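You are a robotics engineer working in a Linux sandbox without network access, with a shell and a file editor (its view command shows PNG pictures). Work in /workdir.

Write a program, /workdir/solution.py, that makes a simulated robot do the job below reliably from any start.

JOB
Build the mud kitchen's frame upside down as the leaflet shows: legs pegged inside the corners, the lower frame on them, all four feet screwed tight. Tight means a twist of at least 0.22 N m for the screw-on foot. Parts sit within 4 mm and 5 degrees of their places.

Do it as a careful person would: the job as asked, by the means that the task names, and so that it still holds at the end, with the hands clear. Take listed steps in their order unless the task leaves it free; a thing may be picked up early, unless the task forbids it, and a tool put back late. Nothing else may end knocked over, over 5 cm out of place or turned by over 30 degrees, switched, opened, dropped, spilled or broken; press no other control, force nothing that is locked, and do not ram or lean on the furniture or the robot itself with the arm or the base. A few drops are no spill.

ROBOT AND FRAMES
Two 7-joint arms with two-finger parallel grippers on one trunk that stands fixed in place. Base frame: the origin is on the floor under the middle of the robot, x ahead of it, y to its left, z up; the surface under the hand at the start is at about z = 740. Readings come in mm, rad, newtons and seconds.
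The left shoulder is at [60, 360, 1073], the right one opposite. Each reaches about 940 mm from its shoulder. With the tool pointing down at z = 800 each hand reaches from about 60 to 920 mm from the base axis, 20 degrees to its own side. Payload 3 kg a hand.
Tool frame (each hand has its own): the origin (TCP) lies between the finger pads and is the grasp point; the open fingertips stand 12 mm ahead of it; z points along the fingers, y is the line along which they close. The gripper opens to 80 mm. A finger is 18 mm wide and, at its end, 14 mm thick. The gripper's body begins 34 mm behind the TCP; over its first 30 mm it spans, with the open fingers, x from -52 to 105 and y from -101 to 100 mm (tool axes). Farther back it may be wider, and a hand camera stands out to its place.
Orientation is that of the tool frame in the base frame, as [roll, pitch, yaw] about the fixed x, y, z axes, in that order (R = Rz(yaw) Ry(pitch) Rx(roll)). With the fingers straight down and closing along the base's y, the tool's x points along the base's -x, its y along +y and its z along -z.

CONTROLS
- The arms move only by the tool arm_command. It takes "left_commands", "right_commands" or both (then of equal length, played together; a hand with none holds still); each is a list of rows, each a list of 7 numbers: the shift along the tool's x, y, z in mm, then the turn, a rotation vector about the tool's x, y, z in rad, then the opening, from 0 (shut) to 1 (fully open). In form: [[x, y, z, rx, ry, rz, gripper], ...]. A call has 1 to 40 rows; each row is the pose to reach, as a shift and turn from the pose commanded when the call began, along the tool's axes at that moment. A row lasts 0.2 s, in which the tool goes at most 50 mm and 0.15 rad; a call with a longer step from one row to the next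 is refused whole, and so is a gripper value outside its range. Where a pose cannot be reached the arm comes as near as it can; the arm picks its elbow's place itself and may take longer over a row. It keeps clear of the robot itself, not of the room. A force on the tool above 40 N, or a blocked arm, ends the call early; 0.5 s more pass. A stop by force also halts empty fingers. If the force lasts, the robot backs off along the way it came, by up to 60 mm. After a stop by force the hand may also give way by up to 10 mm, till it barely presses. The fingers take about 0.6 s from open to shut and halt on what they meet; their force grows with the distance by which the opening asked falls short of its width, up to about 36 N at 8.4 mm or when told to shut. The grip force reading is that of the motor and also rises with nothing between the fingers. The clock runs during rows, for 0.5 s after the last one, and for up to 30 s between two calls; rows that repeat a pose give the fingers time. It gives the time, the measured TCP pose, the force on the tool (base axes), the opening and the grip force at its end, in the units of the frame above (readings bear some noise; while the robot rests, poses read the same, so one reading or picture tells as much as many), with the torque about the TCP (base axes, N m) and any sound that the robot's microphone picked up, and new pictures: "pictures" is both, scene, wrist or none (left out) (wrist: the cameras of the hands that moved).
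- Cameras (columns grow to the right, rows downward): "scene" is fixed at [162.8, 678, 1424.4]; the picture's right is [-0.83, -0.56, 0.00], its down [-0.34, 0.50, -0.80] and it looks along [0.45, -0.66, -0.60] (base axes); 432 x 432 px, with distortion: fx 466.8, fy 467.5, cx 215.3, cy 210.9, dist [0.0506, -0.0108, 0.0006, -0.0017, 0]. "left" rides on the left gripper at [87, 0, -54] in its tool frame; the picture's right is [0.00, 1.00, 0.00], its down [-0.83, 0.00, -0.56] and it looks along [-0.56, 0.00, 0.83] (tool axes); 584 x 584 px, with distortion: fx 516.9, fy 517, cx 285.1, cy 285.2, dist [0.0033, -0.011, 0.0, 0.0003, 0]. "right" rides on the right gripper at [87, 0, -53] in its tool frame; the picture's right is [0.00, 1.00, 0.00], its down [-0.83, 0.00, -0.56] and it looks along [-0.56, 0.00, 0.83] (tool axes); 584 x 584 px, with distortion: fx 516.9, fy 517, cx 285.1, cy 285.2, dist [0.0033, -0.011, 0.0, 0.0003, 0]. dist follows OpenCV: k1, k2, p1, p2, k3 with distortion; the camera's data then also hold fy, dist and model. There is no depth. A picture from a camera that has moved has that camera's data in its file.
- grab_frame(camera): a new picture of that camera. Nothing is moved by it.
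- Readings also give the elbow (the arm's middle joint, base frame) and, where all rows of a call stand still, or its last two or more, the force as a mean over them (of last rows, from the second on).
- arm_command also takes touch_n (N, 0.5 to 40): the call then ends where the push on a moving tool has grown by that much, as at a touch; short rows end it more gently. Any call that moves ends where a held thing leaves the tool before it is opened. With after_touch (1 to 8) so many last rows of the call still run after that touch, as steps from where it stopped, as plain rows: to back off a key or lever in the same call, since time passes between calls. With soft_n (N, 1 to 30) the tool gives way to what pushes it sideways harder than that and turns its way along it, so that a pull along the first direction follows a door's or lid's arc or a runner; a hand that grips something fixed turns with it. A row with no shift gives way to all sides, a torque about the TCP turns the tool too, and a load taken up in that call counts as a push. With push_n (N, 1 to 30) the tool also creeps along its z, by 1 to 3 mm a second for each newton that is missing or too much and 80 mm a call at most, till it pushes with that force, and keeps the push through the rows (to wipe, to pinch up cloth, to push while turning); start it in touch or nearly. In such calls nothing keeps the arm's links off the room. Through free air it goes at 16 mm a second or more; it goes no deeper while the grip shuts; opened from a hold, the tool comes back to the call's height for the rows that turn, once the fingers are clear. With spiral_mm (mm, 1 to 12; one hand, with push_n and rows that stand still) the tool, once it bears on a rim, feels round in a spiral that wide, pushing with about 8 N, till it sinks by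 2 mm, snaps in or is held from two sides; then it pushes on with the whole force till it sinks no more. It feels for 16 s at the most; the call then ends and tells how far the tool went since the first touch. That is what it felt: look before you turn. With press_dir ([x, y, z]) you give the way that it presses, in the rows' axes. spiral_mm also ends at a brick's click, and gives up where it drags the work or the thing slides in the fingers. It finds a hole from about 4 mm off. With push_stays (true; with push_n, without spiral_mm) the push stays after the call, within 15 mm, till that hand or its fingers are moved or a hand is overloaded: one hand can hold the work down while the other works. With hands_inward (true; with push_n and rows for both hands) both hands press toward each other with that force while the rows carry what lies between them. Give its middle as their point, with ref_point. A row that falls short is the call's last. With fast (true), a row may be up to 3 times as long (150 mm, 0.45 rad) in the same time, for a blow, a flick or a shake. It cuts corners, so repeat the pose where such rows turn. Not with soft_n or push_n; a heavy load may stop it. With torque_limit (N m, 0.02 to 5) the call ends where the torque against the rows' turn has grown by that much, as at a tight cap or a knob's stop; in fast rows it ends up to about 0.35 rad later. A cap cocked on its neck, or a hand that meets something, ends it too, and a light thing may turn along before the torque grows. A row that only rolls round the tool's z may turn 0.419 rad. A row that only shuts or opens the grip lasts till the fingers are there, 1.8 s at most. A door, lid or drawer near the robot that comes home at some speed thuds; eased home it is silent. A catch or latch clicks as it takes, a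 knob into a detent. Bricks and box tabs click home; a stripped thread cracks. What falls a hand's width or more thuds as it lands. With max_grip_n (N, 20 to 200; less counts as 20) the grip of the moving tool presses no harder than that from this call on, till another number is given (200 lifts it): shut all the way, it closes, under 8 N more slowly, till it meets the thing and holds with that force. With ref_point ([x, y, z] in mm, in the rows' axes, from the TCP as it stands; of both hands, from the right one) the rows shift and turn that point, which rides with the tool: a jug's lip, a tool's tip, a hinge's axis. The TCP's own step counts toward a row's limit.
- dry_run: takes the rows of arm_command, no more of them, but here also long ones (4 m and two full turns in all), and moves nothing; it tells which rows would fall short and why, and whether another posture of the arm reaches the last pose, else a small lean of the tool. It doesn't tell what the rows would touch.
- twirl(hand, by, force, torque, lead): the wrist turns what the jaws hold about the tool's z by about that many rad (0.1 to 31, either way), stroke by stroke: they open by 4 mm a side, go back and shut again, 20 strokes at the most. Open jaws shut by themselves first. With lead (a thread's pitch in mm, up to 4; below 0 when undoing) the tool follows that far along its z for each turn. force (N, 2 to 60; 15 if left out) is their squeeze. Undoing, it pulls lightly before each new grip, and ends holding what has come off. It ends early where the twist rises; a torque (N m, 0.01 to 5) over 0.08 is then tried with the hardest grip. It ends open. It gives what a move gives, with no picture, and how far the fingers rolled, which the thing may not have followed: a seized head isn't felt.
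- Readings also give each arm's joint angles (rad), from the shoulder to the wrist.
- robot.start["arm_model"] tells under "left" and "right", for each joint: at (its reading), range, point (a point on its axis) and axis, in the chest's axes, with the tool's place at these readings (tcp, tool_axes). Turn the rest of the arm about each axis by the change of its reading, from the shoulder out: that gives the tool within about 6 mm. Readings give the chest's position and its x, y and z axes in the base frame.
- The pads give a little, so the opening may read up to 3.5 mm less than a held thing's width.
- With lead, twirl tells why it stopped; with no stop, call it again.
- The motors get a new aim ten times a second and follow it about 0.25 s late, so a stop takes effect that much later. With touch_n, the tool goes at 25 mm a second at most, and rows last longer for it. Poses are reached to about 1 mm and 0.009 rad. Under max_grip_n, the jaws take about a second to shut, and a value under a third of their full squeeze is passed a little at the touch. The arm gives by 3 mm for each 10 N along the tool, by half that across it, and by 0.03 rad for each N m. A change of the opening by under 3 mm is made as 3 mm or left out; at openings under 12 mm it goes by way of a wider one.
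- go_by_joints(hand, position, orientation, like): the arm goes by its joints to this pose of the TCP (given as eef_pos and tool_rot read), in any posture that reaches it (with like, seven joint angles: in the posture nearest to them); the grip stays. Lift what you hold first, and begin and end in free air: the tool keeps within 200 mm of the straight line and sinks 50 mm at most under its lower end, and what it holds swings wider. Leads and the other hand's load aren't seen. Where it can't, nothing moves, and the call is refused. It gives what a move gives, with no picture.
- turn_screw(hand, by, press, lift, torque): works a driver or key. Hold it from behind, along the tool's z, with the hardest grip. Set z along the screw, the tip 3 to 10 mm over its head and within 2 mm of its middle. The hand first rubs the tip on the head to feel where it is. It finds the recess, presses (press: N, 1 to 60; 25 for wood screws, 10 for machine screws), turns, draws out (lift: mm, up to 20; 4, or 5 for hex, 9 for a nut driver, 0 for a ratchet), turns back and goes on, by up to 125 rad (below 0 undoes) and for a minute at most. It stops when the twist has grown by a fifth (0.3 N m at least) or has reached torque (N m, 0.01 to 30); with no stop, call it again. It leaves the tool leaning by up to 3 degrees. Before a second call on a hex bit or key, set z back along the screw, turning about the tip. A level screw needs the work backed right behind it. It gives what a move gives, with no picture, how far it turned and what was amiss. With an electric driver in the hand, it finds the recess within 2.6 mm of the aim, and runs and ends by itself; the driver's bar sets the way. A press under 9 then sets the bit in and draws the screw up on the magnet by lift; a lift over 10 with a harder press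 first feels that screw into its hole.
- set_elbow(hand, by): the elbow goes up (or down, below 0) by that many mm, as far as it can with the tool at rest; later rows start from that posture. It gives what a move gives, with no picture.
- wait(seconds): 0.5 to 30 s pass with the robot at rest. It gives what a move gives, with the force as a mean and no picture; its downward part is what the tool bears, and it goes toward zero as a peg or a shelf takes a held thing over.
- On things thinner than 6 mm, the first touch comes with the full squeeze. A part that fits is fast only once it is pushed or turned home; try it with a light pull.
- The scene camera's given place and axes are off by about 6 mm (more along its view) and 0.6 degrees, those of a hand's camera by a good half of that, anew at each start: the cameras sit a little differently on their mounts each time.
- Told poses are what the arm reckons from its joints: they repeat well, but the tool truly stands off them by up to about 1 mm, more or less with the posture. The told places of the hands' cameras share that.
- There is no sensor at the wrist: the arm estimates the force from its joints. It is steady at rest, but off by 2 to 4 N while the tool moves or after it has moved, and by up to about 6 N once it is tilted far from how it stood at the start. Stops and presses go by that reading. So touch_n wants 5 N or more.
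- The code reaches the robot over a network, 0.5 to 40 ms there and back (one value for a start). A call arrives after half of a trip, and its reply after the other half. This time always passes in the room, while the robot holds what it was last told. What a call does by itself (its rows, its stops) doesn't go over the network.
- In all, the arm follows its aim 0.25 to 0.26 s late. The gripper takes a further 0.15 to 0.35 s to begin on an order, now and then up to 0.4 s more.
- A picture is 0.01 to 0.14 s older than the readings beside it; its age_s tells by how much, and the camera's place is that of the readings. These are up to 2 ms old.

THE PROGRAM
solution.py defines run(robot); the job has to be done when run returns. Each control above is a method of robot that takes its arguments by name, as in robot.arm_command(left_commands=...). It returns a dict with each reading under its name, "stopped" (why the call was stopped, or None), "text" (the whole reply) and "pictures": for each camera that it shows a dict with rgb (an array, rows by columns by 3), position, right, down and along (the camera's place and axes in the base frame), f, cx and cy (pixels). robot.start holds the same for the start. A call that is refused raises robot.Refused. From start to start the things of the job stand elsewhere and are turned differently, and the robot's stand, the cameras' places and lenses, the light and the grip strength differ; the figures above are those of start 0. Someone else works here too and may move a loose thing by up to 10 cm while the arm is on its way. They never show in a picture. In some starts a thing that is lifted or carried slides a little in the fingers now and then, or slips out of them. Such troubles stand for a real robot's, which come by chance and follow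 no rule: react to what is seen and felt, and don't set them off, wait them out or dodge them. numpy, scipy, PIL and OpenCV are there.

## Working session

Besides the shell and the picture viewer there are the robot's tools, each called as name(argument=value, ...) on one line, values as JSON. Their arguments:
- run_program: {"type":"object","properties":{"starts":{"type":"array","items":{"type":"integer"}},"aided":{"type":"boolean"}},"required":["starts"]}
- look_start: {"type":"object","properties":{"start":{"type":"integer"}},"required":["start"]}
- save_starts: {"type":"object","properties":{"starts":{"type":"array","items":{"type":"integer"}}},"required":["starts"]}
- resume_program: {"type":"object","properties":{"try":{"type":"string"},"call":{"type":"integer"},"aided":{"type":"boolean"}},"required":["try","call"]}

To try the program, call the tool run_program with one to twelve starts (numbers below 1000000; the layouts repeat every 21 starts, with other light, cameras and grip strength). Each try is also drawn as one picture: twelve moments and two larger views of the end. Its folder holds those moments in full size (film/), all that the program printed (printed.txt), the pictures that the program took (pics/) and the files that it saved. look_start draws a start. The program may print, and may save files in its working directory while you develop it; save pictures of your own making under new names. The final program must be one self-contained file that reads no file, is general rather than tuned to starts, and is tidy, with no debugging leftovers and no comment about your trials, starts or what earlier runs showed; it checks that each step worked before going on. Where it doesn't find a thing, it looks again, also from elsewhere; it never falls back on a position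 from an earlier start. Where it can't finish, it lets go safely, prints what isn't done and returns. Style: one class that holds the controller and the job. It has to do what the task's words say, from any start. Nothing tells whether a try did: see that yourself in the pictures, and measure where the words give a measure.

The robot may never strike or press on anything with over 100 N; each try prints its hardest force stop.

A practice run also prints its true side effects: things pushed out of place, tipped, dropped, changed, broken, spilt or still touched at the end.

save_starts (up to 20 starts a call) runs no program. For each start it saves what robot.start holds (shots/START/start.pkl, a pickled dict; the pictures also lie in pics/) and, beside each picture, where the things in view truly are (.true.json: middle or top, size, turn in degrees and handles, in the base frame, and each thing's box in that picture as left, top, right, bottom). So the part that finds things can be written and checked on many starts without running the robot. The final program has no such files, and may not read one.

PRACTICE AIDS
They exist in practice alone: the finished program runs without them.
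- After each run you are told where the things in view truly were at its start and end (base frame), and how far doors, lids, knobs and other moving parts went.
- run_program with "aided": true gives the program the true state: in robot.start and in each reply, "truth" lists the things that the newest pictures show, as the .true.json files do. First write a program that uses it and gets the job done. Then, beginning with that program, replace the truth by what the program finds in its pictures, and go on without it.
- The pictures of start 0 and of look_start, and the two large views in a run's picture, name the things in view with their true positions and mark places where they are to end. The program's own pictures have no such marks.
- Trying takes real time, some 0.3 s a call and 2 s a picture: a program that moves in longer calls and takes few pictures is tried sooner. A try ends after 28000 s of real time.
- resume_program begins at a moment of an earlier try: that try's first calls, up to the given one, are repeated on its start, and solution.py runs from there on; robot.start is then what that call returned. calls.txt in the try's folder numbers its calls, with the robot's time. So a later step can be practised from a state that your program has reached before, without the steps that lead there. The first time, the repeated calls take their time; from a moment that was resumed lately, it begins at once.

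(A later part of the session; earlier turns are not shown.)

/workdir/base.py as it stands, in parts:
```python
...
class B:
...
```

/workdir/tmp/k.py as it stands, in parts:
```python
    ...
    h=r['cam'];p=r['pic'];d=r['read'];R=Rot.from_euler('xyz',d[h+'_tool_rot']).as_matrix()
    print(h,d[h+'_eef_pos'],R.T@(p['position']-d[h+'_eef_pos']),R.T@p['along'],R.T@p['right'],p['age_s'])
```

View /workdir/tmp/b.png

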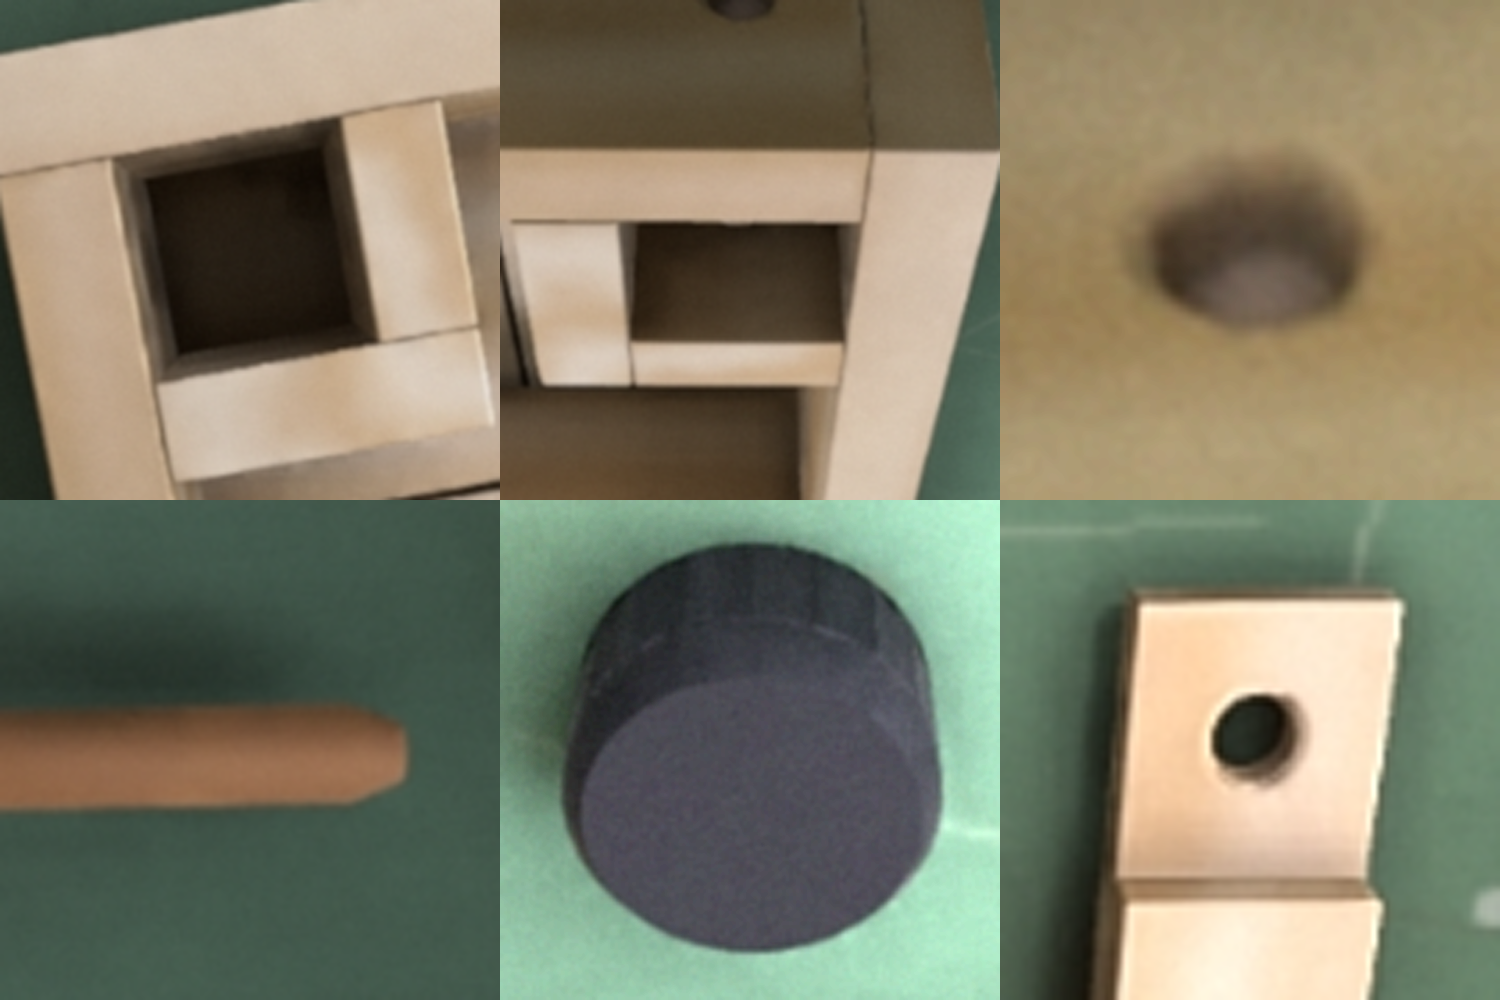

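```bash
mkdir -p /workdir/src; cd /workdir; cat > src/00_head.py <<'E'
"""Builds the mud kitchen's frame upside down: legs, pegs, long rails, short rails, feet.

Lengths are in mm and angles in rad. A pose is a place p and a rotation matrix R in the base frame.
Parts are found in the hand cameras' pictures by colour, and measured by fitting their edges.
"""
import itertools
from types import SimpleNamespace as Record

import cv2
import numpy as np
from scipy import ndimage
from scipy.spatial.transform import Rotation

HANDS = ('left', 'right')
X, Y, Z = np.eye(3)
DOWN = np.diag([-1.0, 1.0, -1.0])
DEG = np.pi / 180

TABLE = 740.0
FRAME_TOP, FRAME_FLOOR = 66.0, 12.0
SOCKET_X, SOCKET_Y = 148.5, 88.5
LEG_WOOD, LEG_TIP, LEG_HOLE = 170.0, 199.0, 25.0
PEG_HEAD, PEG_SHAFT = 28.0, 55.0
FOOT_HEIGHT = 21.0
RAIL_HALF = {'long rail': SOCKET_X + 15, 'short rail': SOCKET_Y + 15}


def turn(vector):
    return Rotation.from_rotvec(vector).as_matrix()


def turn_of(R):
    return Rotation.from_matrix(R).as_rotvec()


def unit(v):
    return v / np.maximum(np.linalg.norm(v, axis=-1, keepdims=True), 1e-9)


def wrap(angle, period=2 * np.pi):
    return (angle + period / 2) % period - period / 2


def heading(v):
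    return np.arctan2(v[1], v[0])


def aim(yaw, tilt=0.0):
    """The tool pointing down, turned by yaw, with its tip swung by tilt away from its camera."""
    return turn(Z * yaw) @ turn(-Y * tilt) @ DOWN


def prism(outline, low, high, axis=2, smooth=False):
    """A convex solid: a counter-clockwise outline drawn out along an axis."""
    outline = np.asarray(outline, float)
    count = len(outline)
    corners = np.vstack([np.c_[outline, np.full(count, end)] for end in (low, high)])
    along = np.roll(outline, -1, 0) - outline
    normals = np.vstack([unit(np.c_[along[:, 1], -along[:, 0], np.zeros(count)]), -Z, Z])
    corners, normals = np.roll(corners, axis + 1, 1), np.roll(normals, axis + 1, 1)
    return Record(corners=corners, normals=normals, offsets=(corners @ normals.T).max(0), smooth=smooth)


def box(xs, ys, zs):
    (x0, x1), (y0, y1) = sorted(xs), sorted(ys)
    return prism([(x0, y0), (x1, y0), (x1, y1), (x0, y1)], *sorted(zs))


def rod(radius, low, high, axis=2, sides=16):
    angles = (np.arange(sides) + 0.5) * 2 * np.pi / sides
    outline = np.c_[np.cos(angles), np.sin(angles)] * radius / (np.cos(np.pi / sides) if sides < 16 else 0.99)
    return prism(outline, low, high, axis, smooth=sides >= 16)


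def depth_in(solids, points):
    """How deep each point lies in the solids; below zero outside them."""
    return np.max([(s.offsets - points @ s.normals.T).min(-1) for s in solids], 0)


def shape(solids, holes=(), step=5.0):
    """The solids with sample points on their outer edges and on the rims of their holes."""
    samples = []
    for solid in solids:
        count = len(solid.corners) // 2
        for i in range(count):
            j = (i + 1) % count
            edges = [(i, j, i, count), (count + i, count + j, i, count + 1)]
            if not solid.smooth:
                edges.append((j, count + j, i, j))
            for a, b, first, second in edges:
                a, b = solid.corners[a], solid.corners[b]
                pieces = max(2, round(np.linalg.norm(b - a) / step))
                for t in (np.arange(pieces) + 0.5) / pieces:
                    samples.append([a + t * (b - a), unit(b - a), solid.normals[first], solid.normals[second]])
    samples = np.array(samples)
    points, _, first, second = samples.transpose(1, 0, 2)
    covered = [depth_in(solids, points + 0.4 * first * a + 0.4 * second * b) > 0 for a, b in ((1, -1), (-1, 1))]
    samples = list(samples[~np.any(covered, 0)])
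    for centre, normal, radius in holes:
        across = np.roll(normal, 1)
        for angle in np.arange(12) * np.pi / 6:
            spoke = turn(normal * angle) @ across
            samples.append([centre + radius * spoke, np.cross(normal, spoke), normal, normal])
    return Record(solids=solids, holes=holes, samples=np.array(samples),
                  corners=np.vstack([s.corners for s in solids]))


def part_shapes():
    signs = list(itertools.product((1, -1), repeat=2))
    walls = (FRAME_FLOOR, FRAME_TOP)
    frame = [box((-180, 180), (-120, 120), (0, FRAME_FLOOR)), box((-7.5, 7.5), (-105, 105), walls)]
    for s in (1, -1):
        frame += [box((-180, 180), (105 * s, 120 * s), walls), box((165 * s, 180 * s), (-105, 105), walls)]
    for s, t in signs:
        frame += [box((117 * s, 165 * s), (57 * t, 72 * t), walls), box((117 * s, 132 * s), (72 * t, 105 * t), walls)]
    peg_holes = [(np.array([180 * s, SOCKET_Y * t, FRAME_FLOOR + LEG_HOLE]), X * s, 5.0) for s, t in signs]
    shapes = {
        'frame': shape(frame, peg_holes, step=8.0),
        'leg': shape([box((-15, 15), (-15, 15), (0, LEG_WOOD)), rod(4, LEG_WOOD, LEG_TIP)],
                     [(np.array([15 * s, 0, LEG_HOLE]), X * s, 5.0) for s in (1, -1)], step=4.0),
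        'peg': shape([rod(11, -PEG_HEAD, 0, axis=0, sides=8), rod(4, 0, PEG_SHAFT - 4, axis=0),
                      rod(2, PEG_SHAFT - 0.5, PEG_SHAFT, axis=0)], step=2.5),
        'foot': shape([rod(17, 0, 14, sides=24), rod(16, 14, FOOT_HEIGHT, sides=24)]),
    }
    for kind, tongue in (('long rail', (-9, 0)), ('short rail', (0, 9))):
        half = RAIL_HALF[kind]
        solids = [box((31 - half, half - 31), (-15, 15), (-9, 9))]
        solids += [box((s * (half - 31), s * half), (-15, 15), tongue) for s in (1, -1)]
        holes = [(np.array([s * (half - 15), 0, z]), Z * t, 5.5) for s in (1, -1) for z, t in zip(tongue, (-1, 1))]
        shapes[kind] = shape(solids, holes, step=4.0)
    return shapes


def hand_solids(opening):
    """The two fingers and then the rest of the hand, in the tool frame."""
    half = opening / 2
    solids = [box((-9.5, 9.5), (s * half, s * (half + 15)), (-10, 12)) for s in (1, -1)]
    solids += [box((-11, 11), (s * half, s * (half + 27)), (-34, -10)) for s in (1, -1)]
    return solids + [box((-24, 24), (-101, 101), (-100, -34)), box((-53, -24), (-21, 21), (-85, -41)),
                     box((24, 113), (-17, 17), (-100, -45)), box((-48, 48), (-80, 80), (-165, -100)),
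                     box((-55, 55), (-55, 55), (-300, -165))]


SHAPES = part_shapes()

E
cat > src/20_vision.py <<'E'
    # ---------------------------------------------------------------- pictures and edge fitting

    def make_view(self, hand, picture):
        rgb = np.ascontiguousarray(picture['rgb'][:, :, :3])
        axes = np.array([picture['right'], picture['down'], picture['along']], float).T
        left, _, right = np.linalg.svd(axes)
        lens = np.array([picture['f'], picture.get('fy', picture['f']), picture['cx'], picture['cy']], float)
        return Record(hand=hand, rgb=rgb, image=cv2.GaussianBlur(rgb.astype(np.float32), (0, 0), 0.6),
                      told_p=np.array(picture['position'], float), told_R=left @ right, lens=lens,
                      dist=np.array(picture.get('dist', np.zeros(5)), float), offset=np.zeros(6),
                      hands={h: (*self.tool(h), self.width(h)) for h in HANDS}, colours=None)

    def camera(self, view):
        """The camera's pose, corrected by what is known of its mount."""
        fix = self.mount[view.hand] + view.offset
        return view.told_p + view.told_R @ fix[:3], view.told_R @ turn(fix[3:])

    def project(self, view, points):
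        """Pixels and depths of points."""
        p, R = self.camera(view)
        local = (points - p) @ R
        depth = local[..., 2]
        xy = np.clip(local[..., :2] / np.maximum(depth, 1.0)[..., None], -2, 2)
        x, y = xy[..., 0], xy[..., 1]
        k1, k2, p1, p2, _ = view.dist
        r2 = np.minimum(x * x + y * y, 1.0)
        gain = 1 + k1 * r2 + k2 * r2 * r2
        bent = np.stack([x * gain + 2 * p1 * x * y + p2 * (r2 + 2 * x * x),
                         y * gain + p1 * (r2 + 2 * y * y) + 2 * p2 * x * y], -1)
        return bent * view.lens[:2] + view.lens[2:], depth

    def in_picture(self, view, pixels, depth, border=3):
        rows, columns = view.rgb.shape[:2]
        return (depth > 25) & np.all((pixels > border) & (pixels < np.array([columns, rows]) - 1 - border), -1)

    @staticmethod
    def behind(solids, p, R, points, eye, margin):
        """Which points the solids at this pose, grown by margin, hide from the eye."""
        points, eye = (points - p) @ R, (eye - p) @ R
        hidden = np.zeros(len(points), bool)
        for solid in solids:
            start = points @ solid.normals.T - solid.offsets - margin
            rate = eye @ solid.normals.T - solid.offsets - margin - start
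            cross = -start / np.where(np.abs(rate) < 1e-9, 1e-9, rate)
            enter = np.where(rate <= -1e-9, cross, 0).max(1).clip(0)
            hidden |= enter < np.where(rate > -1e-9, cross, 1).min(1).clip(max=1)
        return hidden

    def hidden(self, view, points, part=None, others=None):
        """Which points are hidden by the hands, by other parts or by their own part."""
        eye = self.camera(view)[0]
        hidden = np.zeros(len(points), bool)
        if not len(points):
            return hidden
        for hand, (p, R, width) in view.hands.items():
            solids = hand_solids(width - 3)
            hidden |= self.behind(solids[:4] if hand == view.hand else solids, p, R, points, eye, 2.0)
        for other in self.parts if others is None else others:
            if other is not part:
                hidden |= self.behind(SHAPES[other.kind].solids, other.p, other.R, points, eye, 0.7)
        if part is not None:
            hidden |= self.behind(SHAPES[part.kind].solids, part.p, part.R, points, eye, -0.15)
        return hidden

    def visible_edges(self, view, part, others=None):
        """Points on the part's edges that the view shows, with the edges' directions."""
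        model = SHAPES[part.kind]
        eye = (self.camera(view)[0] - part.p) @ part.R
        points, tangents, first, second = model.samples.transpose(1, 0, 2)
        sight = unit(eye - points)
        facing = np.maximum((sight * first).sum(1), (sight * second).sum(1)) > 0.05
        points, tangents = [points[facing]], [tangents[facing]]
        for solid in model.solids:
            if solid.smooth:
                low, high = (half.mean(0) for half in np.split(solid.corners, 2))
                axis, radius = solid.normals[-1], solid.offsets[0] - low @ solid.normals[0] + 0.03
                towards = eye - low - axis * ((eye - low) @ axis)
                lean = min(0.9, radius / np.linalg.norm(towards))
                line = low + (high - low) * np.linspace(0.1, 0.9, int(np.linalg.norm(high - low) / 2.5))[:, None]
                for side in (1, -1):
                    spoke = unit(towards) * lean + side * np.sqrt(1 - lean ** 2) * np.cross(axis, unit(towards))
                    points.append(line + radius * spoke)
                    tangents.append(np.tile(axis, (len(line), 1)))
        points, tangents = np.vstack(points), np.vstack(tangents)
        world = points @ part.R.T + part.p
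        shown = self.in_picture(view, *self.project(view, world), border=6)
        shown[shown] = ~self.hidden(view, world[shown], part, others)
        return points[shown], tangents[shown]

    def match_edges(self, view, part, reach, others=None):
        """Looks across each modelled edge, up to reach pixels, for the edge in the picture."""
        points, tangents = self.visible_edges(view, part, others)
        world = points @ part.R.T + part.p
        pixels = self.project(view, world)[0]
        along = unit(self.project(view, world + tangents @ part.R.T * 0.5)[0] - pixels)
        across = along[:, ::-1] * (1, -1)
        steps = np.arange(-np.ceil(reach) - 1.5, np.ceil(reach) + 1.6, 0.5)
        if not len(points):
            return Record(view=view, part=part, points=points, across=across, target=pixels, weight=np.zeros(0))
        profile = 0
        for shift in (-1, 0, 1):
            where = (pixels + shift * along)[:, None] + across[:, None] * steps[:, None]
            profile += cv2.remap(view.image, where.astype(np.float32), None, cv2.INTER_LINEAR,
                                 borderMode=cv2.BORDER_REPLICATE) / 3
        change = profile[:, 2:] - profile[:, :-2]
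        level = profile[:, 1:-1].mean(2, keepdims=True)
        tint = change - change.mean(2, keepdims=True)
        slope = np.sqrt((change ** 2).mean(2) + 4 * (tint ** 2).mean(2)) * np.sqrt(128 / (level[..., 0] + 20))
        middle = slope[:, 1:-1]
        peak = (middle >= slope[:, :-2]) & (middle > slope[:, 2:])
        best = (peak * np.sqrt(middle) * np.exp(-0.5 * (steps[2:-2] / reach) ** 2 / 0.6)).argmax(1)
        row = np.arange(len(points))
        before, top, after = slope[row, best], slope[row, best + 1], slope[row, best + 2]
        offset = steps[best + 2] + 0.25 * ((before - after) / np.minimum(before - 2 * top + after, -1e-3)).clip(-2, 2)
        weight = peak[row, best] * np.clip((top - 3) / 12, 0, 1)
        return Record(view=view, part=part, points=points, across=across,
                      target=pixels + across * offset[:, None], weight=weight)

    def edge_errors(self, match):
        world = match.points @ match.part.R.T + match.part.p
        return world, ((self.project(match.view, world)[0] - match.target) * match.across).sum(1)

    def fit(self, parts, views, spreads, reaches=(6, 3, 2), others=None, cameras=False):
        """Moves the parts until their edges lie on those in the views, and rates each part's fit.

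        A spread tells how far its part may stray from where it is now: three shifts and three turns
        in base axes, or their covariance. With cameras, the cameras' mounts are fitted too.
        """
        blocks = [np.diag(np.square(s)) if np.ndim(s) == 1 else s for s in spreads]
        if cameras:
            blocks += [np.diag(np.square([3, 3, 3, 0.005, 0.005, 0.005]))] * 2
            blocks += [np.diag(np.square([0.4, 0.4, 0.4, 0.0004, 0.0004, 0.0004]))] * len(views)
        size = 6 * len(blocks)
        prior = np.zeros((size, size))
        for i, block in enumerate(blocks):
            prior[6 * i:6 * i + 6, 6 * i:6 * i + 6] = np.linalg.inv(block)
        state = np.zeros((len(blocks), 6))
        if cameras:
            state[len(parts):] = [self.mount[h] for h in HANDS] + [v.offset for v in views]
        for reach in reaches:
            matches = [(i, k, self.match_edges(view, part, reach, others))
                       for i, part in enumerate(parts) for k, view in enumerate(views)]
            for scale in (0.6, 0.4, 0.3, 0.25):
                normal, gradient = prior.copy(), prior @ state.ravel()
                for i, k, match in matches:
                    if len(match.points) < 4:
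                        continue
                    world, error = self.edge_errors(match)
                    eye, R = self.camera(match.view)
                    local = (world - eye) @ R
                    pull = match.across * match.view.lens[:2] / local[:, 2:]
                    pull = np.c_[pull, -(pull * local[:, :2]).sum(1) / local[:, 2]]
                    jacobian = np.c_[pull @ R.T, np.cross(world - match.part.p, pull @ R.T)]
                    used = [i]
                    if cameras:
                        by_camera = -np.c_[pull, np.cross(local, pull)]
                        jacobian = np.c_[jacobian, by_camera, by_camera]
                        used += [len(parts) + HANDS.index(match.view.hand), len(parts) + 2 + k]
                    weight = match.weight / (1 + (error / (scale * reach)) ** 2) ** 2
                    index = (6 * np.array(used)[:, None] + np.arange(6)).ravel()
                    normal[np.ix_(index, index)] += jacobian.T @ (jacobian * weight[:, None])
                    gradient[index] += jacobian.T @ (weight * error)
                step = -np.linalg.solve(normal, gradient).reshape(-1, 6)
                state += step
                for part, move in zip(parts, step):
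                    part.p, part.R = part.p + move[:3], turn(move[3:]) @ part.R
                if cameras:
                    self.mount = dict(zip(HANDS, state[len(parts):].copy()))
                    for view, offset in zip(views, state[len(parts) + 2:].copy()):
                        view.offset = offset
        covariance = np.linalg.inv(normal)
        for i, part in enumerate(parts):
            own = [match for j, _, match in matches if j == i]
            good = np.concatenate([(np.abs(self.edge_errors(m)[1]) < 1.2) & (m.weight > 0.1) for m in own])
            part.support, part.quality = int(good.sum()), good.sum() / max(len(good), 1)
            part.doubt = np.sqrt(np.diag(covariance))[6 * i:6 * i + 6]

E
cat > dev.py <<'E'
import glob,pickle,json,numpy as np,cv2,sys,time
np.set_printoptions(precision=2,suppress=True,linewidth=160)
def draw(J,view,parts,scale=2,others=None,reach=2):
    im=cv2.resize(view.rgb[:,:,::-1],None,fx=scale,fy=scale,interpolation=cv2.INTER_CUBIC)
    for part in parts:
        m=J.match_edges(view,part,reach,others)
        if not len(m.points): continue
        w,e=J.edge_errors(m); px=J.project(view,w)[0]
        for q,ee,ww in zip(px,e,m.weight):
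            c=(255,0,0) if ww<.1 else (0,255,0) if abs(ee)<.6 else (0,255,255) if abs(ee)<1.2 else (0,0,255)
            q=((q+.5)*scale-.5)*16
            cv2.circle(im,(int(q[0]),int(q[1])),int(14*max(1,scale*.6)),c,-1,cv2.LINE_AA,4)
    return im
def grid(ims,out,cols=3):
    ims=list(ims)
    while len(ims)%cols: ims.append(np.zeros_like(ims[0]))
    cv2.imwrite(out,np.vstack([np.hstack(ims[i:i+cols]) for i in range(0,len(ims),cols)]))
E
cat > tmp/t1.py <<'E'
exec(open('dev.py').read())
exec(open('src/00_head.py').read()+'''
class J:
    def tool(self,h): return np.array(self.now[h+'_eef_pos']),Rotation.from_euler('xyz',self.now[h+'_tool_rot']).as_matrix()
    def width(self,h): return self.now[h+'_grip_width']
'''+open('src/20_vision.py').read())
j=J(); j.mount={h:np.zeros(6) for h in HANDS}
L=pickle.load(open('runs/004_start0/log.pkl','rb'))[5:]+pickle.load(open('runs/003_start0/log.pkl','rb'))[3:]
views=[]
for r in L:
    j.now=r['read']; views.append(j.make_view(r['cam'],r['pic']))
def from_truth(t):
    n=t['name'];c=np.array(t['centre']);R=turn(Z*t['yaw']*DEG)
    if 'frame' in n: return Record(kind='frame',p=c-33*Z,R=R)
    if 'leg' in n: return Record(kind='leg',p=c-99*Z,R=R)
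    if 'foot' in n: return Record(kind='foot',p=c-10*Z,R=R)
    if 'rail' in n: return Record(kind=n.split()[0]+' rail',p=c,R=R)
    R=turn(Z*(-np.pi/2 if c[1]>0 else np.pi/2))
    return Record(kind='peg',p=c-R[:,0]*13.5,R=R)
j.parts=[from_truth(t) for t in json.load(open('shots/0/pics/000_scene.true.json'))['things']]
j.parts[2].R=turn(Z*-102*DEG)
flat=[5,5,.1,.001,.001,.1]
t=time.time()
j.fit(j.parts[:1],views,[flat],reaches=(10,8,5,3),cameras=True)
print(time.time()-t,j.mount)
for p in j.parts[1:]: j.fit([p],views,[flat],reaches=(10,8,5,3))
j.fit(j.parts,views,[flat]*16,reaches=(3,2),cameras=True)
print(time.time()-t)
for h in HANDS: print(h,j.mount[h][:3],j.mount[h][3:]*1000)
for v in views: print(v.hand,v.offset[:3],v.offset[3:]*1000)
for p in j.parts: print(p.kind,p.p,turn_of(p.R)/DEG,p.support,'%.2f'%p.quality)
grid([draw(j,views[i],j.parts,1.5) for i in (3,10,15,9)],'tmp/a.png',2)
pickle.dump((views,j.parts,j.mount),open('tmp/t1.pkl','wb'))
E
python3 tmp/t1.py
```

```text
1.0570168495178223 {'left': array([ 4.07, -1.79,  1.8 ,  0.  , -0.  ,  0.  ]), 'right': array([ 0.09, -0.01, -2.64,  0.  ,  0.01, -0.  ])}
9.17461609840393
left [ 3.09 -1.35  1.78] [ 4.02 -2.4   2.76]
right [-0.16  0.15 -2.62] [ 3.77  6.87 -2.07]
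left [-0.09 -0.01 -0.28] [-0.19  0.19 -0.31]
right [0.06 0.27 0.16] [-0.14 -0.3   0.38]
right [ 0.12 -0.15 -0.42] [-0.02  0.43 -0.82]
right [ 1.17 -0.34 -0.42] [0.29 0.43 0.86]
right [-0.23  0.54  0.69] [-0.2  -0.37  0.54]
right [-0.1   0.86  0.26] [-0.3   0.03 -0.03]
right [ 0.12  0.28 -0.67] [-0.13  0.04 -0.31]
right [-0.6  -0.74  0.43] [ 0.21 -0.12 -0.07]
right [-0.13  0.05  0.35] [ 0.07 -0.04 -0.1 ]
right [ 0.17 -0.72  0.03] [ 0.19  0.07 -0.08]
right [ 0.41  0.32 -0.42] [-0.12  0.21 -0.45]
left [-0.35  0.25  0.73] [-0.1  -0.29 -0.03]
left [ 0.52 -0.02 -0.04] [-0.12 -0.05  0.54]
left [-0.25 -0.96 -0.35] [ 0.01 -0.3  -0.16]
left [-0.41 -0.07 -0.48] [ 0.04 -0.01 -0.35]
left [-0.53  0.51  0.25] [-0.07 -0.09 -0.35]
left [-0.5   1.1   0.33] [-0.52 -0.12  0.95]
left [0.1  0.44 0.87] [-0.08 -0.04 -0.47]
right [ 0.02 -0.23 -0.1 ] [ 0.14 -0.05  0.15]
right [-0.58 -0.21 -0.02] [-0.01 -0.11 -0.04]
right [-0.44  0.08  0.08] [ 0.04 -0.16 -0.05]
left [-0.16 -0.85 -0.55] [ 0.63  0.36 -0.36]
left [ 1.74  0.52 -0.29] [-0.27  0.95  0.35]
left [-0.03 -0.93 -0.16] [ 0.7  -0.6   0.21]
frame [ 685.33 -172.08  739.95] [  0.06   0.08 -79.67] 4270 0.70
leg [697.12  97.58 740.08] [ -0.14  -0.1  -17.3 ] 1679 0.89
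peg [471.69  86.51 751.  ] [ -0.01  -0.01 -87.88] 402 0.22
leg [ 781.55 -468.39  740.07] [  0.    -0.05 -64.37] 434 0.85
peg [ 475.58 -428.28  750.75] [-0.    0.   89.59] 793 0.68
leg [ 510.41 -527.83  739.99] [   0.01    0.   -164.42] 214 0.89
peg [ 500.2  -327.74  750.64] [ 0.06 -0.04 91.72] 2233 0.71
leg [544.22 367.22 740.04] [ -0.     0.06 -10.32] 481 0.86
peg [535.16 127.87 750.97] [ -0.01  -0.02 -86.68] 1280 0.76
long rail [638.89 277.15 748.91] [-0.04  0.05  0.15] 1627 0.94
short rail [536.39 216.12 748.9 ] [  -0.01   -0.05 -175.36] 945 0.94
long rail [ 594.68 -587.96  749.04] [0.   0.   0.07] 747 0.97
short rail [ 582.49 -674.68  749.  ] [-0.    0.    2.28] 172 0.98
foot [785.17 143.14 740.14] [ -0.01   0.01 -54.22] 587 0.64
foot [ 655.99 -491.78  739.99] [ -0.    -0.   140.59] 163 0.62
foot [ 486.88 -231.95  740.36] [  -0.01   -0.02 -147.65] 1081 0.65
```

View /workdir/tmp/a.png

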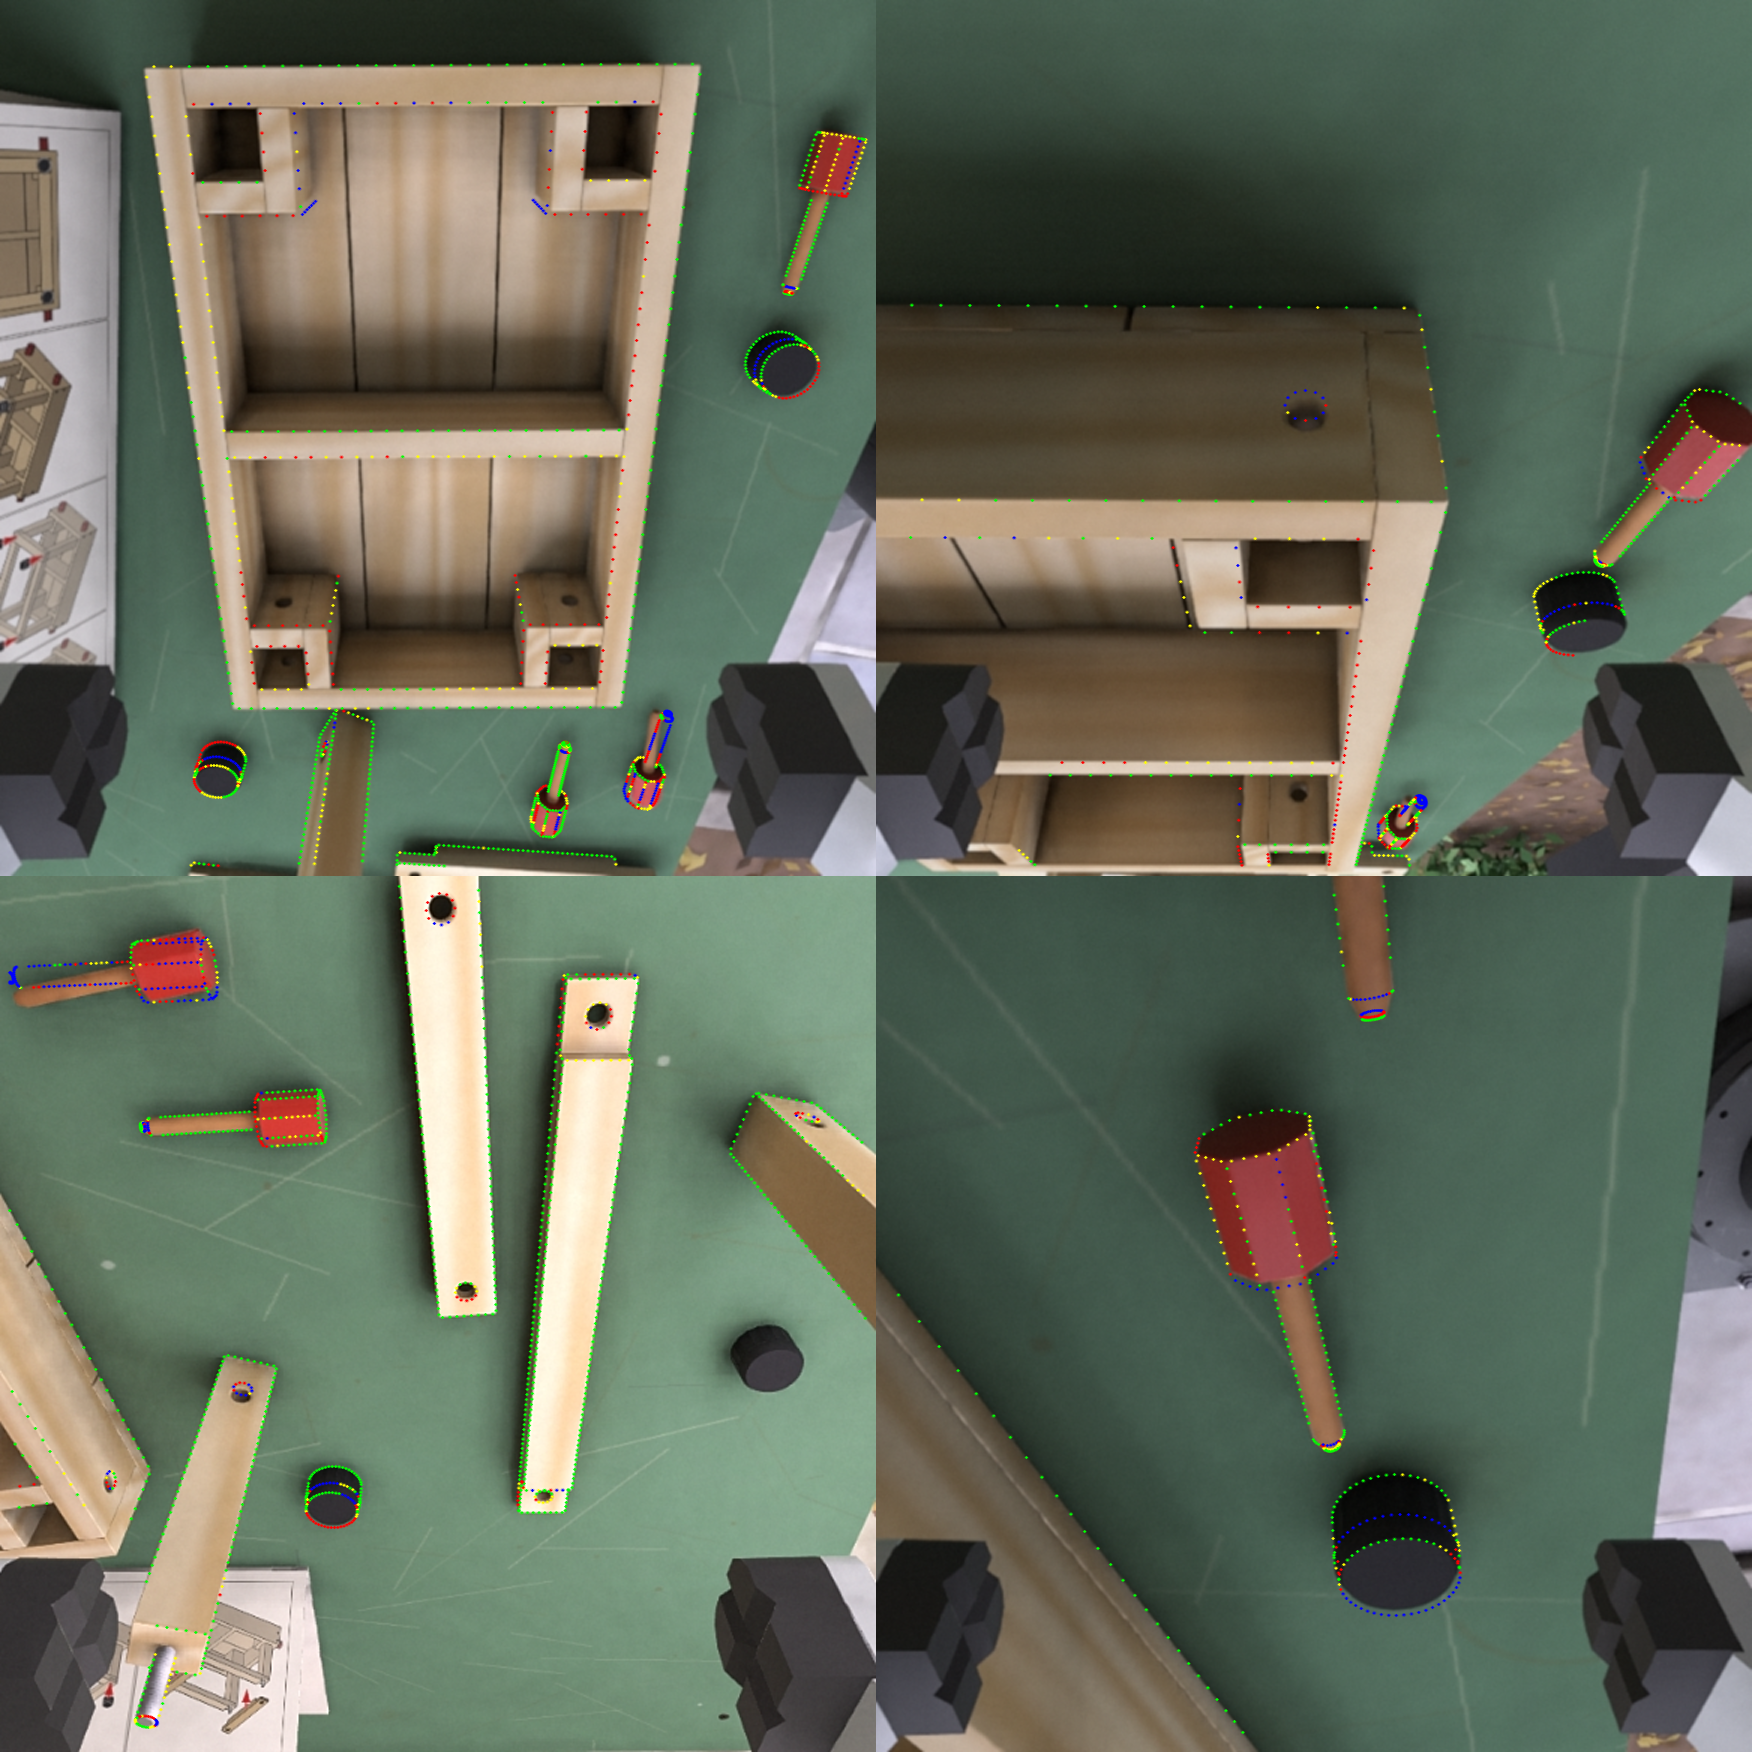

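```bash
cd /workdir; cat > tmp/t2.py <<'E'
exec(open('dev.py').read())
exec(open('src/00_head.py').read()+'''
class J:
    pass
'''+open('src/20_vision.py').read())
j=J(); views,j.parts,j.mount=pickle.load(open('tmp/t1.pkl','rb'))
flat=[5,5,.1,.001,.001,.1]
j.parts[2].R=turn(Z*-99*DEG); j.parts[2].p+=[3,0,0]; j.fit([j.parts[2]],views,[flat],reaches=(10,8,5,3,2))
def mk(kind,d):
    if kind=='frame':
        w,cb,xi,xo,yi,yo,hz,hy,hr,top=d
        walls=(12,top)
        fr=[box((-180,180),(-120,120),(0,12)),box((-cb,cb),(w-120,120-w),walls)]
        for s in(1,-1): fr+=[box((-180,180),((120-w)*s,120*s),walls),box(((180-w)*s,180*s),(w-120,120-w),walls)]
        sg=list(itertools.product((1,-1),repeat=2))
        for s,t in sg: fr+=[box((xo*s,(180-w)*s),(yo*t,yi*t),walls),box((xo*s,xi*s),(yi*t,(120-w)*t),walls)]
        return shape(fr,[(np.array([180*s,hy*t,hz]),X*s,hr) for s,t in sg]+[(np.array([xo*s,hy*t,hz]),-X*s,hr) for s,t in sg],step=8)
    if kind=='leg':
        w,L,tip,hz,hr,sr=d
        return shape([box((-w,w),(-w,w),(0,L)),rod(sr,L,tip)],[(np.array([w*s,0,hz]),X*s,hr) for s in(1,-1)],step=4)
    if kind=='peg':
        r,h,sr,L=d
        return shape([rod(r,-h,0,axis=0,sides=8),rod(sr,0,L-4,axis=0),rod(2,L-.5,L,axis=0)],step=2.5)
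    if kind=='foot':
        r,h,r2,h2=d
        return shape([rod(r,0,h,sides=24),rod(r2,h,h2,sides=24)])
    half,w,t,n,hx,hr,zt=d
    tongue=(-t,zt) if kind=='long rail' else (zt,t)
    so=[box((n-half,half-n),(-w,w),(-t,t))]+[box((s*(half-n),s*half),(-w,w),tongue) for s in(1,-1)]
    return shape(so,[(np.array([s*hx,0,z]),Z*u,hr) for s in(1,-1) for z,u in zip(tongue,(-1,1))],step=4)
Dm={'frame':[16,8,133,117,73,57,42,88.5,4.6,66],'leg':[15,170,199,30,4.6,4],'peg':[11,27,4,56],'foot':[17,14,15.5,21],'long rail':[163.5,15,9,31,148.5,5,0],'short rail':[103.5,15,9,31,88.5,5,0]}
Dm={k:np.array(v,float) for k,v in Dm.items()}
for it in range(4):
    for k in Dm: SHAPES[k]=mk(k,Dm[k])
    j.fit(j.parts,views,[flat]*16,reaches=(2,),cameras=True)
    for k,d in Dm.items():
        S0=SHAPES[k]; Ss=[mk(k,d+1e-3*e) for e in np.eye(len(d))]
        A=[];B=[];W=[]
        for part in j.parts:
            if part.kind!=k: continue
            for v in views:
                SHAPES[k]=S0; m=j.match_edges(v,part,3 if it<2 else 2)
                if len(m.points)<3: continue
                w,e=j.edge_errors(m); cols=[]
                for S in Ss:
                    SHAPES[k]=S; pts=j.visible_edges(v,part)[0] if S0.samples.shape!=S.samples.shape or any(s.smooth for s in S.solids) else None
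                    if pts is None:
                        from scipy.spatial import cKDTree
                        pts=S.samples[cKDTree(S0.samples[:,0]).query(m.points)[1],0]
                    if pts.shape!=m.points.shape or np.abs(pts-m.points).max()>.01: cols=None;break
                    cols.append(((j.project(v,pts@part.R.T+part.p)[0]-j.project(v,w)[0])*m.across).sum(1)/1e-3)
                if cols is None: continue
                A.append(np.array(cols).T);B.append(e);W.append(m.weight)
        if not A: print(k,'skip'); continue
        A=np.vstack(A);B=np.concatenate(B);W=np.concatenate(W);x=np.zeros(len(d))
        for _ in range(10):
            w=W/(1+((B+A@x)/.7)**2); x=-np.linalg.solve(A.T@(A*w[:,None])+np.eye(len(d))*.5,A.T@(w*B))
        Dm[k]=d+x
        if it>=2: print(k,Dm[k],len(B))
for h in HANDS: print(h,j.mount[h][:3],j.mount[h][3:]*1000)
for p in j.parts: print(p.kind,p.p,turn_of(p.R)/DEG,p.support,'%.2f'%p.quality)
print(np.std([v.offset for v in views],0)*[1,1,1,1e3,1e3,1e3])
pickle.dump((views,j.parts,j.mount),open('tmp/t2.pkl','wb'))
E
time python3 tmp/t2.py
```

```text
leg skip
leg skip
frame [ 16.06   8.08 132.96 118.95  72.99  58.77  40.81  88.1    4.84  65.68] 6477
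leg skip
peg [10.76 27.35  3.97 55.92] 7792
foot [16.83 13.66 15.12 19.95] 2935
long rail [163.06  14.97   9.05  31.   148.5    5.    -0.  ] 6
short rail [103.6   15.11   8.41  31.05  88.43   4.67   0.53] 1189
frame [ 16.06   8.08 132.96 118.94  72.99  58.77  40.8   88.1    4.84  65.65] 6480
leg skip
peg [10.75 27.27  3.96 55.97] 7930
foot [16.83 13.94 15.11 19.91] 2937
long rail [163.05  14.98   9.07  31.   148.5    5.    -0.  ] 6
short rail [103.57  15.12   8.41  31.03  88.42   4.67   0.51] 1187
left [ 2.64 -1.69  2.04] [ 3.47 -1.4   2.95]
right [-0.28  0.07 -2.22] [ 3.32  7.37 -2.06]
frame [ 685.33 -171.88  740.01] [  0.05  -0.04 -79.68] 6132 0.95
leg [697.21  97.51 740.16] [ -0.11  -0.24 -17.31] 1748 0.93
peg [471.99  86.93 750.8 ] [  0.    -0.01 -79.38] 1574 0.80
leg [ 781.71 -468.45  740.17] [  0.03  -0.11 -64.4 ] 510 0.99
peg [ 475.89 -428.58  750.67] [ 0.04 -0.03 89.64] 785 0.67
leg [ 510.64 -527.39  739.98] [   0.03   -0.   -164.48] 233 0.96
peg [ 500.45 -328.31  750.69] [ 0.15 -0.1  91.77] 2352 0.75
leg [544.36 367.14 740.07] [ 0.04 -0.07 -9.95] 510 0.91
peg [535.07 128.78 750.81] [ -0.02  -0.03 -86.61] 1391 0.83
long rail [638.39 277.11 748.63] [-0.07 -0.1   0.15] 1635 0.94
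short rail [536.36 216.05 748.85] [   0.16   -0.08 -175.38] 996 0.99
long rail [ 595.12 -587.7   749.01] [ 0.02 -0.    0.08] 744 0.98
short rail [ 582.59 -673.98  749.  ] [-0.01 -0.    2.08] 179 1.00
foot [784.77 143.18 740.43] [ -0.04   0.02 -54.69] 728 0.77
foot [ 656.08 -491.34  740.  ] [ -0.    -0.01 141.06] 194 0.74
foot [ 487.02 -232.06  740.65] [  -0.05   -0.07 -145.  ] 1246 0.72
[0.56 0.58 0.45 0.25 0.33 0.52]
real	0m25.209s
user	0m25.142s
sys	0m0.499s
```

```bash
cd /workdir; cat > tmp/t3.py <<'E'
exec(open('dev.py').read())
exec(open('src/00_head.py').read()+'''
class J:
    pass
'''+open('src/20_vision.py').read())
j=J(); views,j.parts,j.mount=pickle.load(open('tmp/t2.pkl','rb'))
for h in HANDS:
    vs=[v for v in views if v.hand==h]
    dev=np.array([v.told_R.T@(v.hands[h][0]-v.told_p) for v in vs]); dev-=dev.mean(0)
    off=np.array([v.offset[:3] for v in vs])
    print(h,dev.std(0),off.std(0),(off-dev).std(0),(off+dev).std(0))
    for v,d,o in zip(vs,dev,off): print(v.hands[h][0],v.told_R@d,v.told_R@o, v.told_R@v.offset[3:]*1000)
E
python3 tmp/t3.py
```

```text
left [0.35 0.3  0.35] [0.66 0.68 0.49] [0.67 0.48 0.37] [0.82 0.95 0.77]
[ 519.7   99.8 1100.1] [-0.62  0.28  0.28] [-0.08 -0.01  0.13] [-0.02 -0.09  0.42]
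[ 504.  -170.4 1131.5] [0.35 0.38 0.02] [ 0.69 -0.55 -0.58] [-0.24 -0.11  0.04]
[ 601.7  -28.3 1108.9] [-0.24  0.22 -0.13] [0.5  0.39 0.03] [-0.03 -0.3  -0.68]
[ 710.7  -23.5 1082.7] [-0.33  0.53  0.07] [ 0.04  1.23 -0.3 ] [ 0.05  0.47 -0.19]
[ 555.4  309.4 1039.9] [-0.39  0.28 -0.08] [-0.68  0.06  0.37] [-0.   -0.05  0.29]
[ 493.5  201.8 1040.1] [ 0.29  0.49 -0.11] [ 0.57 -0.52  0.11] [-0.31 -0.15  0.26]
[ 523.8   85.1 1074.2] [ 0.62  0.56 -0.3 ] [1.1  0.53 0.24] [ 0.52 -0.15 -0.65]
[ 620.7  200.4 1039.4] [ 0.33  0.28 -0.23] [ 0.65  0.11 -0.72] [-0.1  -0.06  0.44]
[626.4 142.8 974.1] [-0.32  0.38  0.38] [-0.27  0.9  -0.12] [0.82 0.21 0.46]
[541.1  96.9 992.6] [0.32 0.43 0.1 ] [-0.03  1.79  0.78] [ 0.65 -0.21  0.78]
[566.6 332.7 969.8] [-0.01  0.35 -0.08] [-0.29  0.89 -0.42] [ 0.36  0.36 -0.75]
right [0.79 0.56 0.2 ] [0.45 0.47 0.41] [0.59 0.43 0.35] [1.15 0.94 0.54]
[ 502.8 -170.6 1132.1] [ 0.05 -0.7   0.03] [ 0.15 -0.06  0.01] [-0.13 -0.1  -0.39]
[ 617.1 -289.5 1121.6] [-0.68  0.09  0.29] [-0.29 -0.44  0.29] [-0.07 -0.13  1.1 ]
[ 701.9 -266.1 1105.2] [-1.09 -0.24 -0.09] [-1.11 -0.79 -0.02] [-0.35  0.9  -1.21]
[ 615.9  -87.3 1133.1] [-0.16 -0.85 -0.14] [ 0.13 -0.73 -0.41] [-0.16 -0.03 -0.68]
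[ 691.6 -137.4 1097.4] [-0.39 -1.54  0.1 ] [-0.23 -1.07 -0.24] [-0.23  0.16 -0.08]
[ 680.3 -172.  1079.5] [-0.46 -0.55 -0.03] [-0.09  0.04  0.85] [ 0.01 -0.11  0.68]
[ 477.2 -230.4  837.3] [ 0.11 -0.74  0.03] [-0.28 -0.84 -0.41] [-0.07  0.09 -0.15]
[ 489.3 -314.8  836.5] [-0.28 -0.34  0.11] [ 0.46 -0.01 -0.2 ] [ 0.02  0.01 -0.03]
[ 497.6 -322.6  836.7] [-1.08  0.07  0.27] [-0.09 -0.54 -0.22] [-0.13  0.07  0.29]
[ 638.7 -405.3  875.1] [-1.64 -0.2   0.25] [-0.39  0.02  0.61] [ 0.05 -0.35  0.51]
[ 698.1 -172.7 1088.2] [-0.56 -0.39 -0.21] [-0.39  0.04  0.13] [-0.08  0.14 -0.13]
[ 672.8 -330.9  910.2] [-0.72 -0.63 -0.16] [-0.43 -0.42 -0.18] [-0.09  0.05  0.03]
[ 513.8 -360.9  859.2] [-0.28 -0.45 -0.09] [ 0.33  0.01 -0.21] [-0.04 -0.02  0.09]
```

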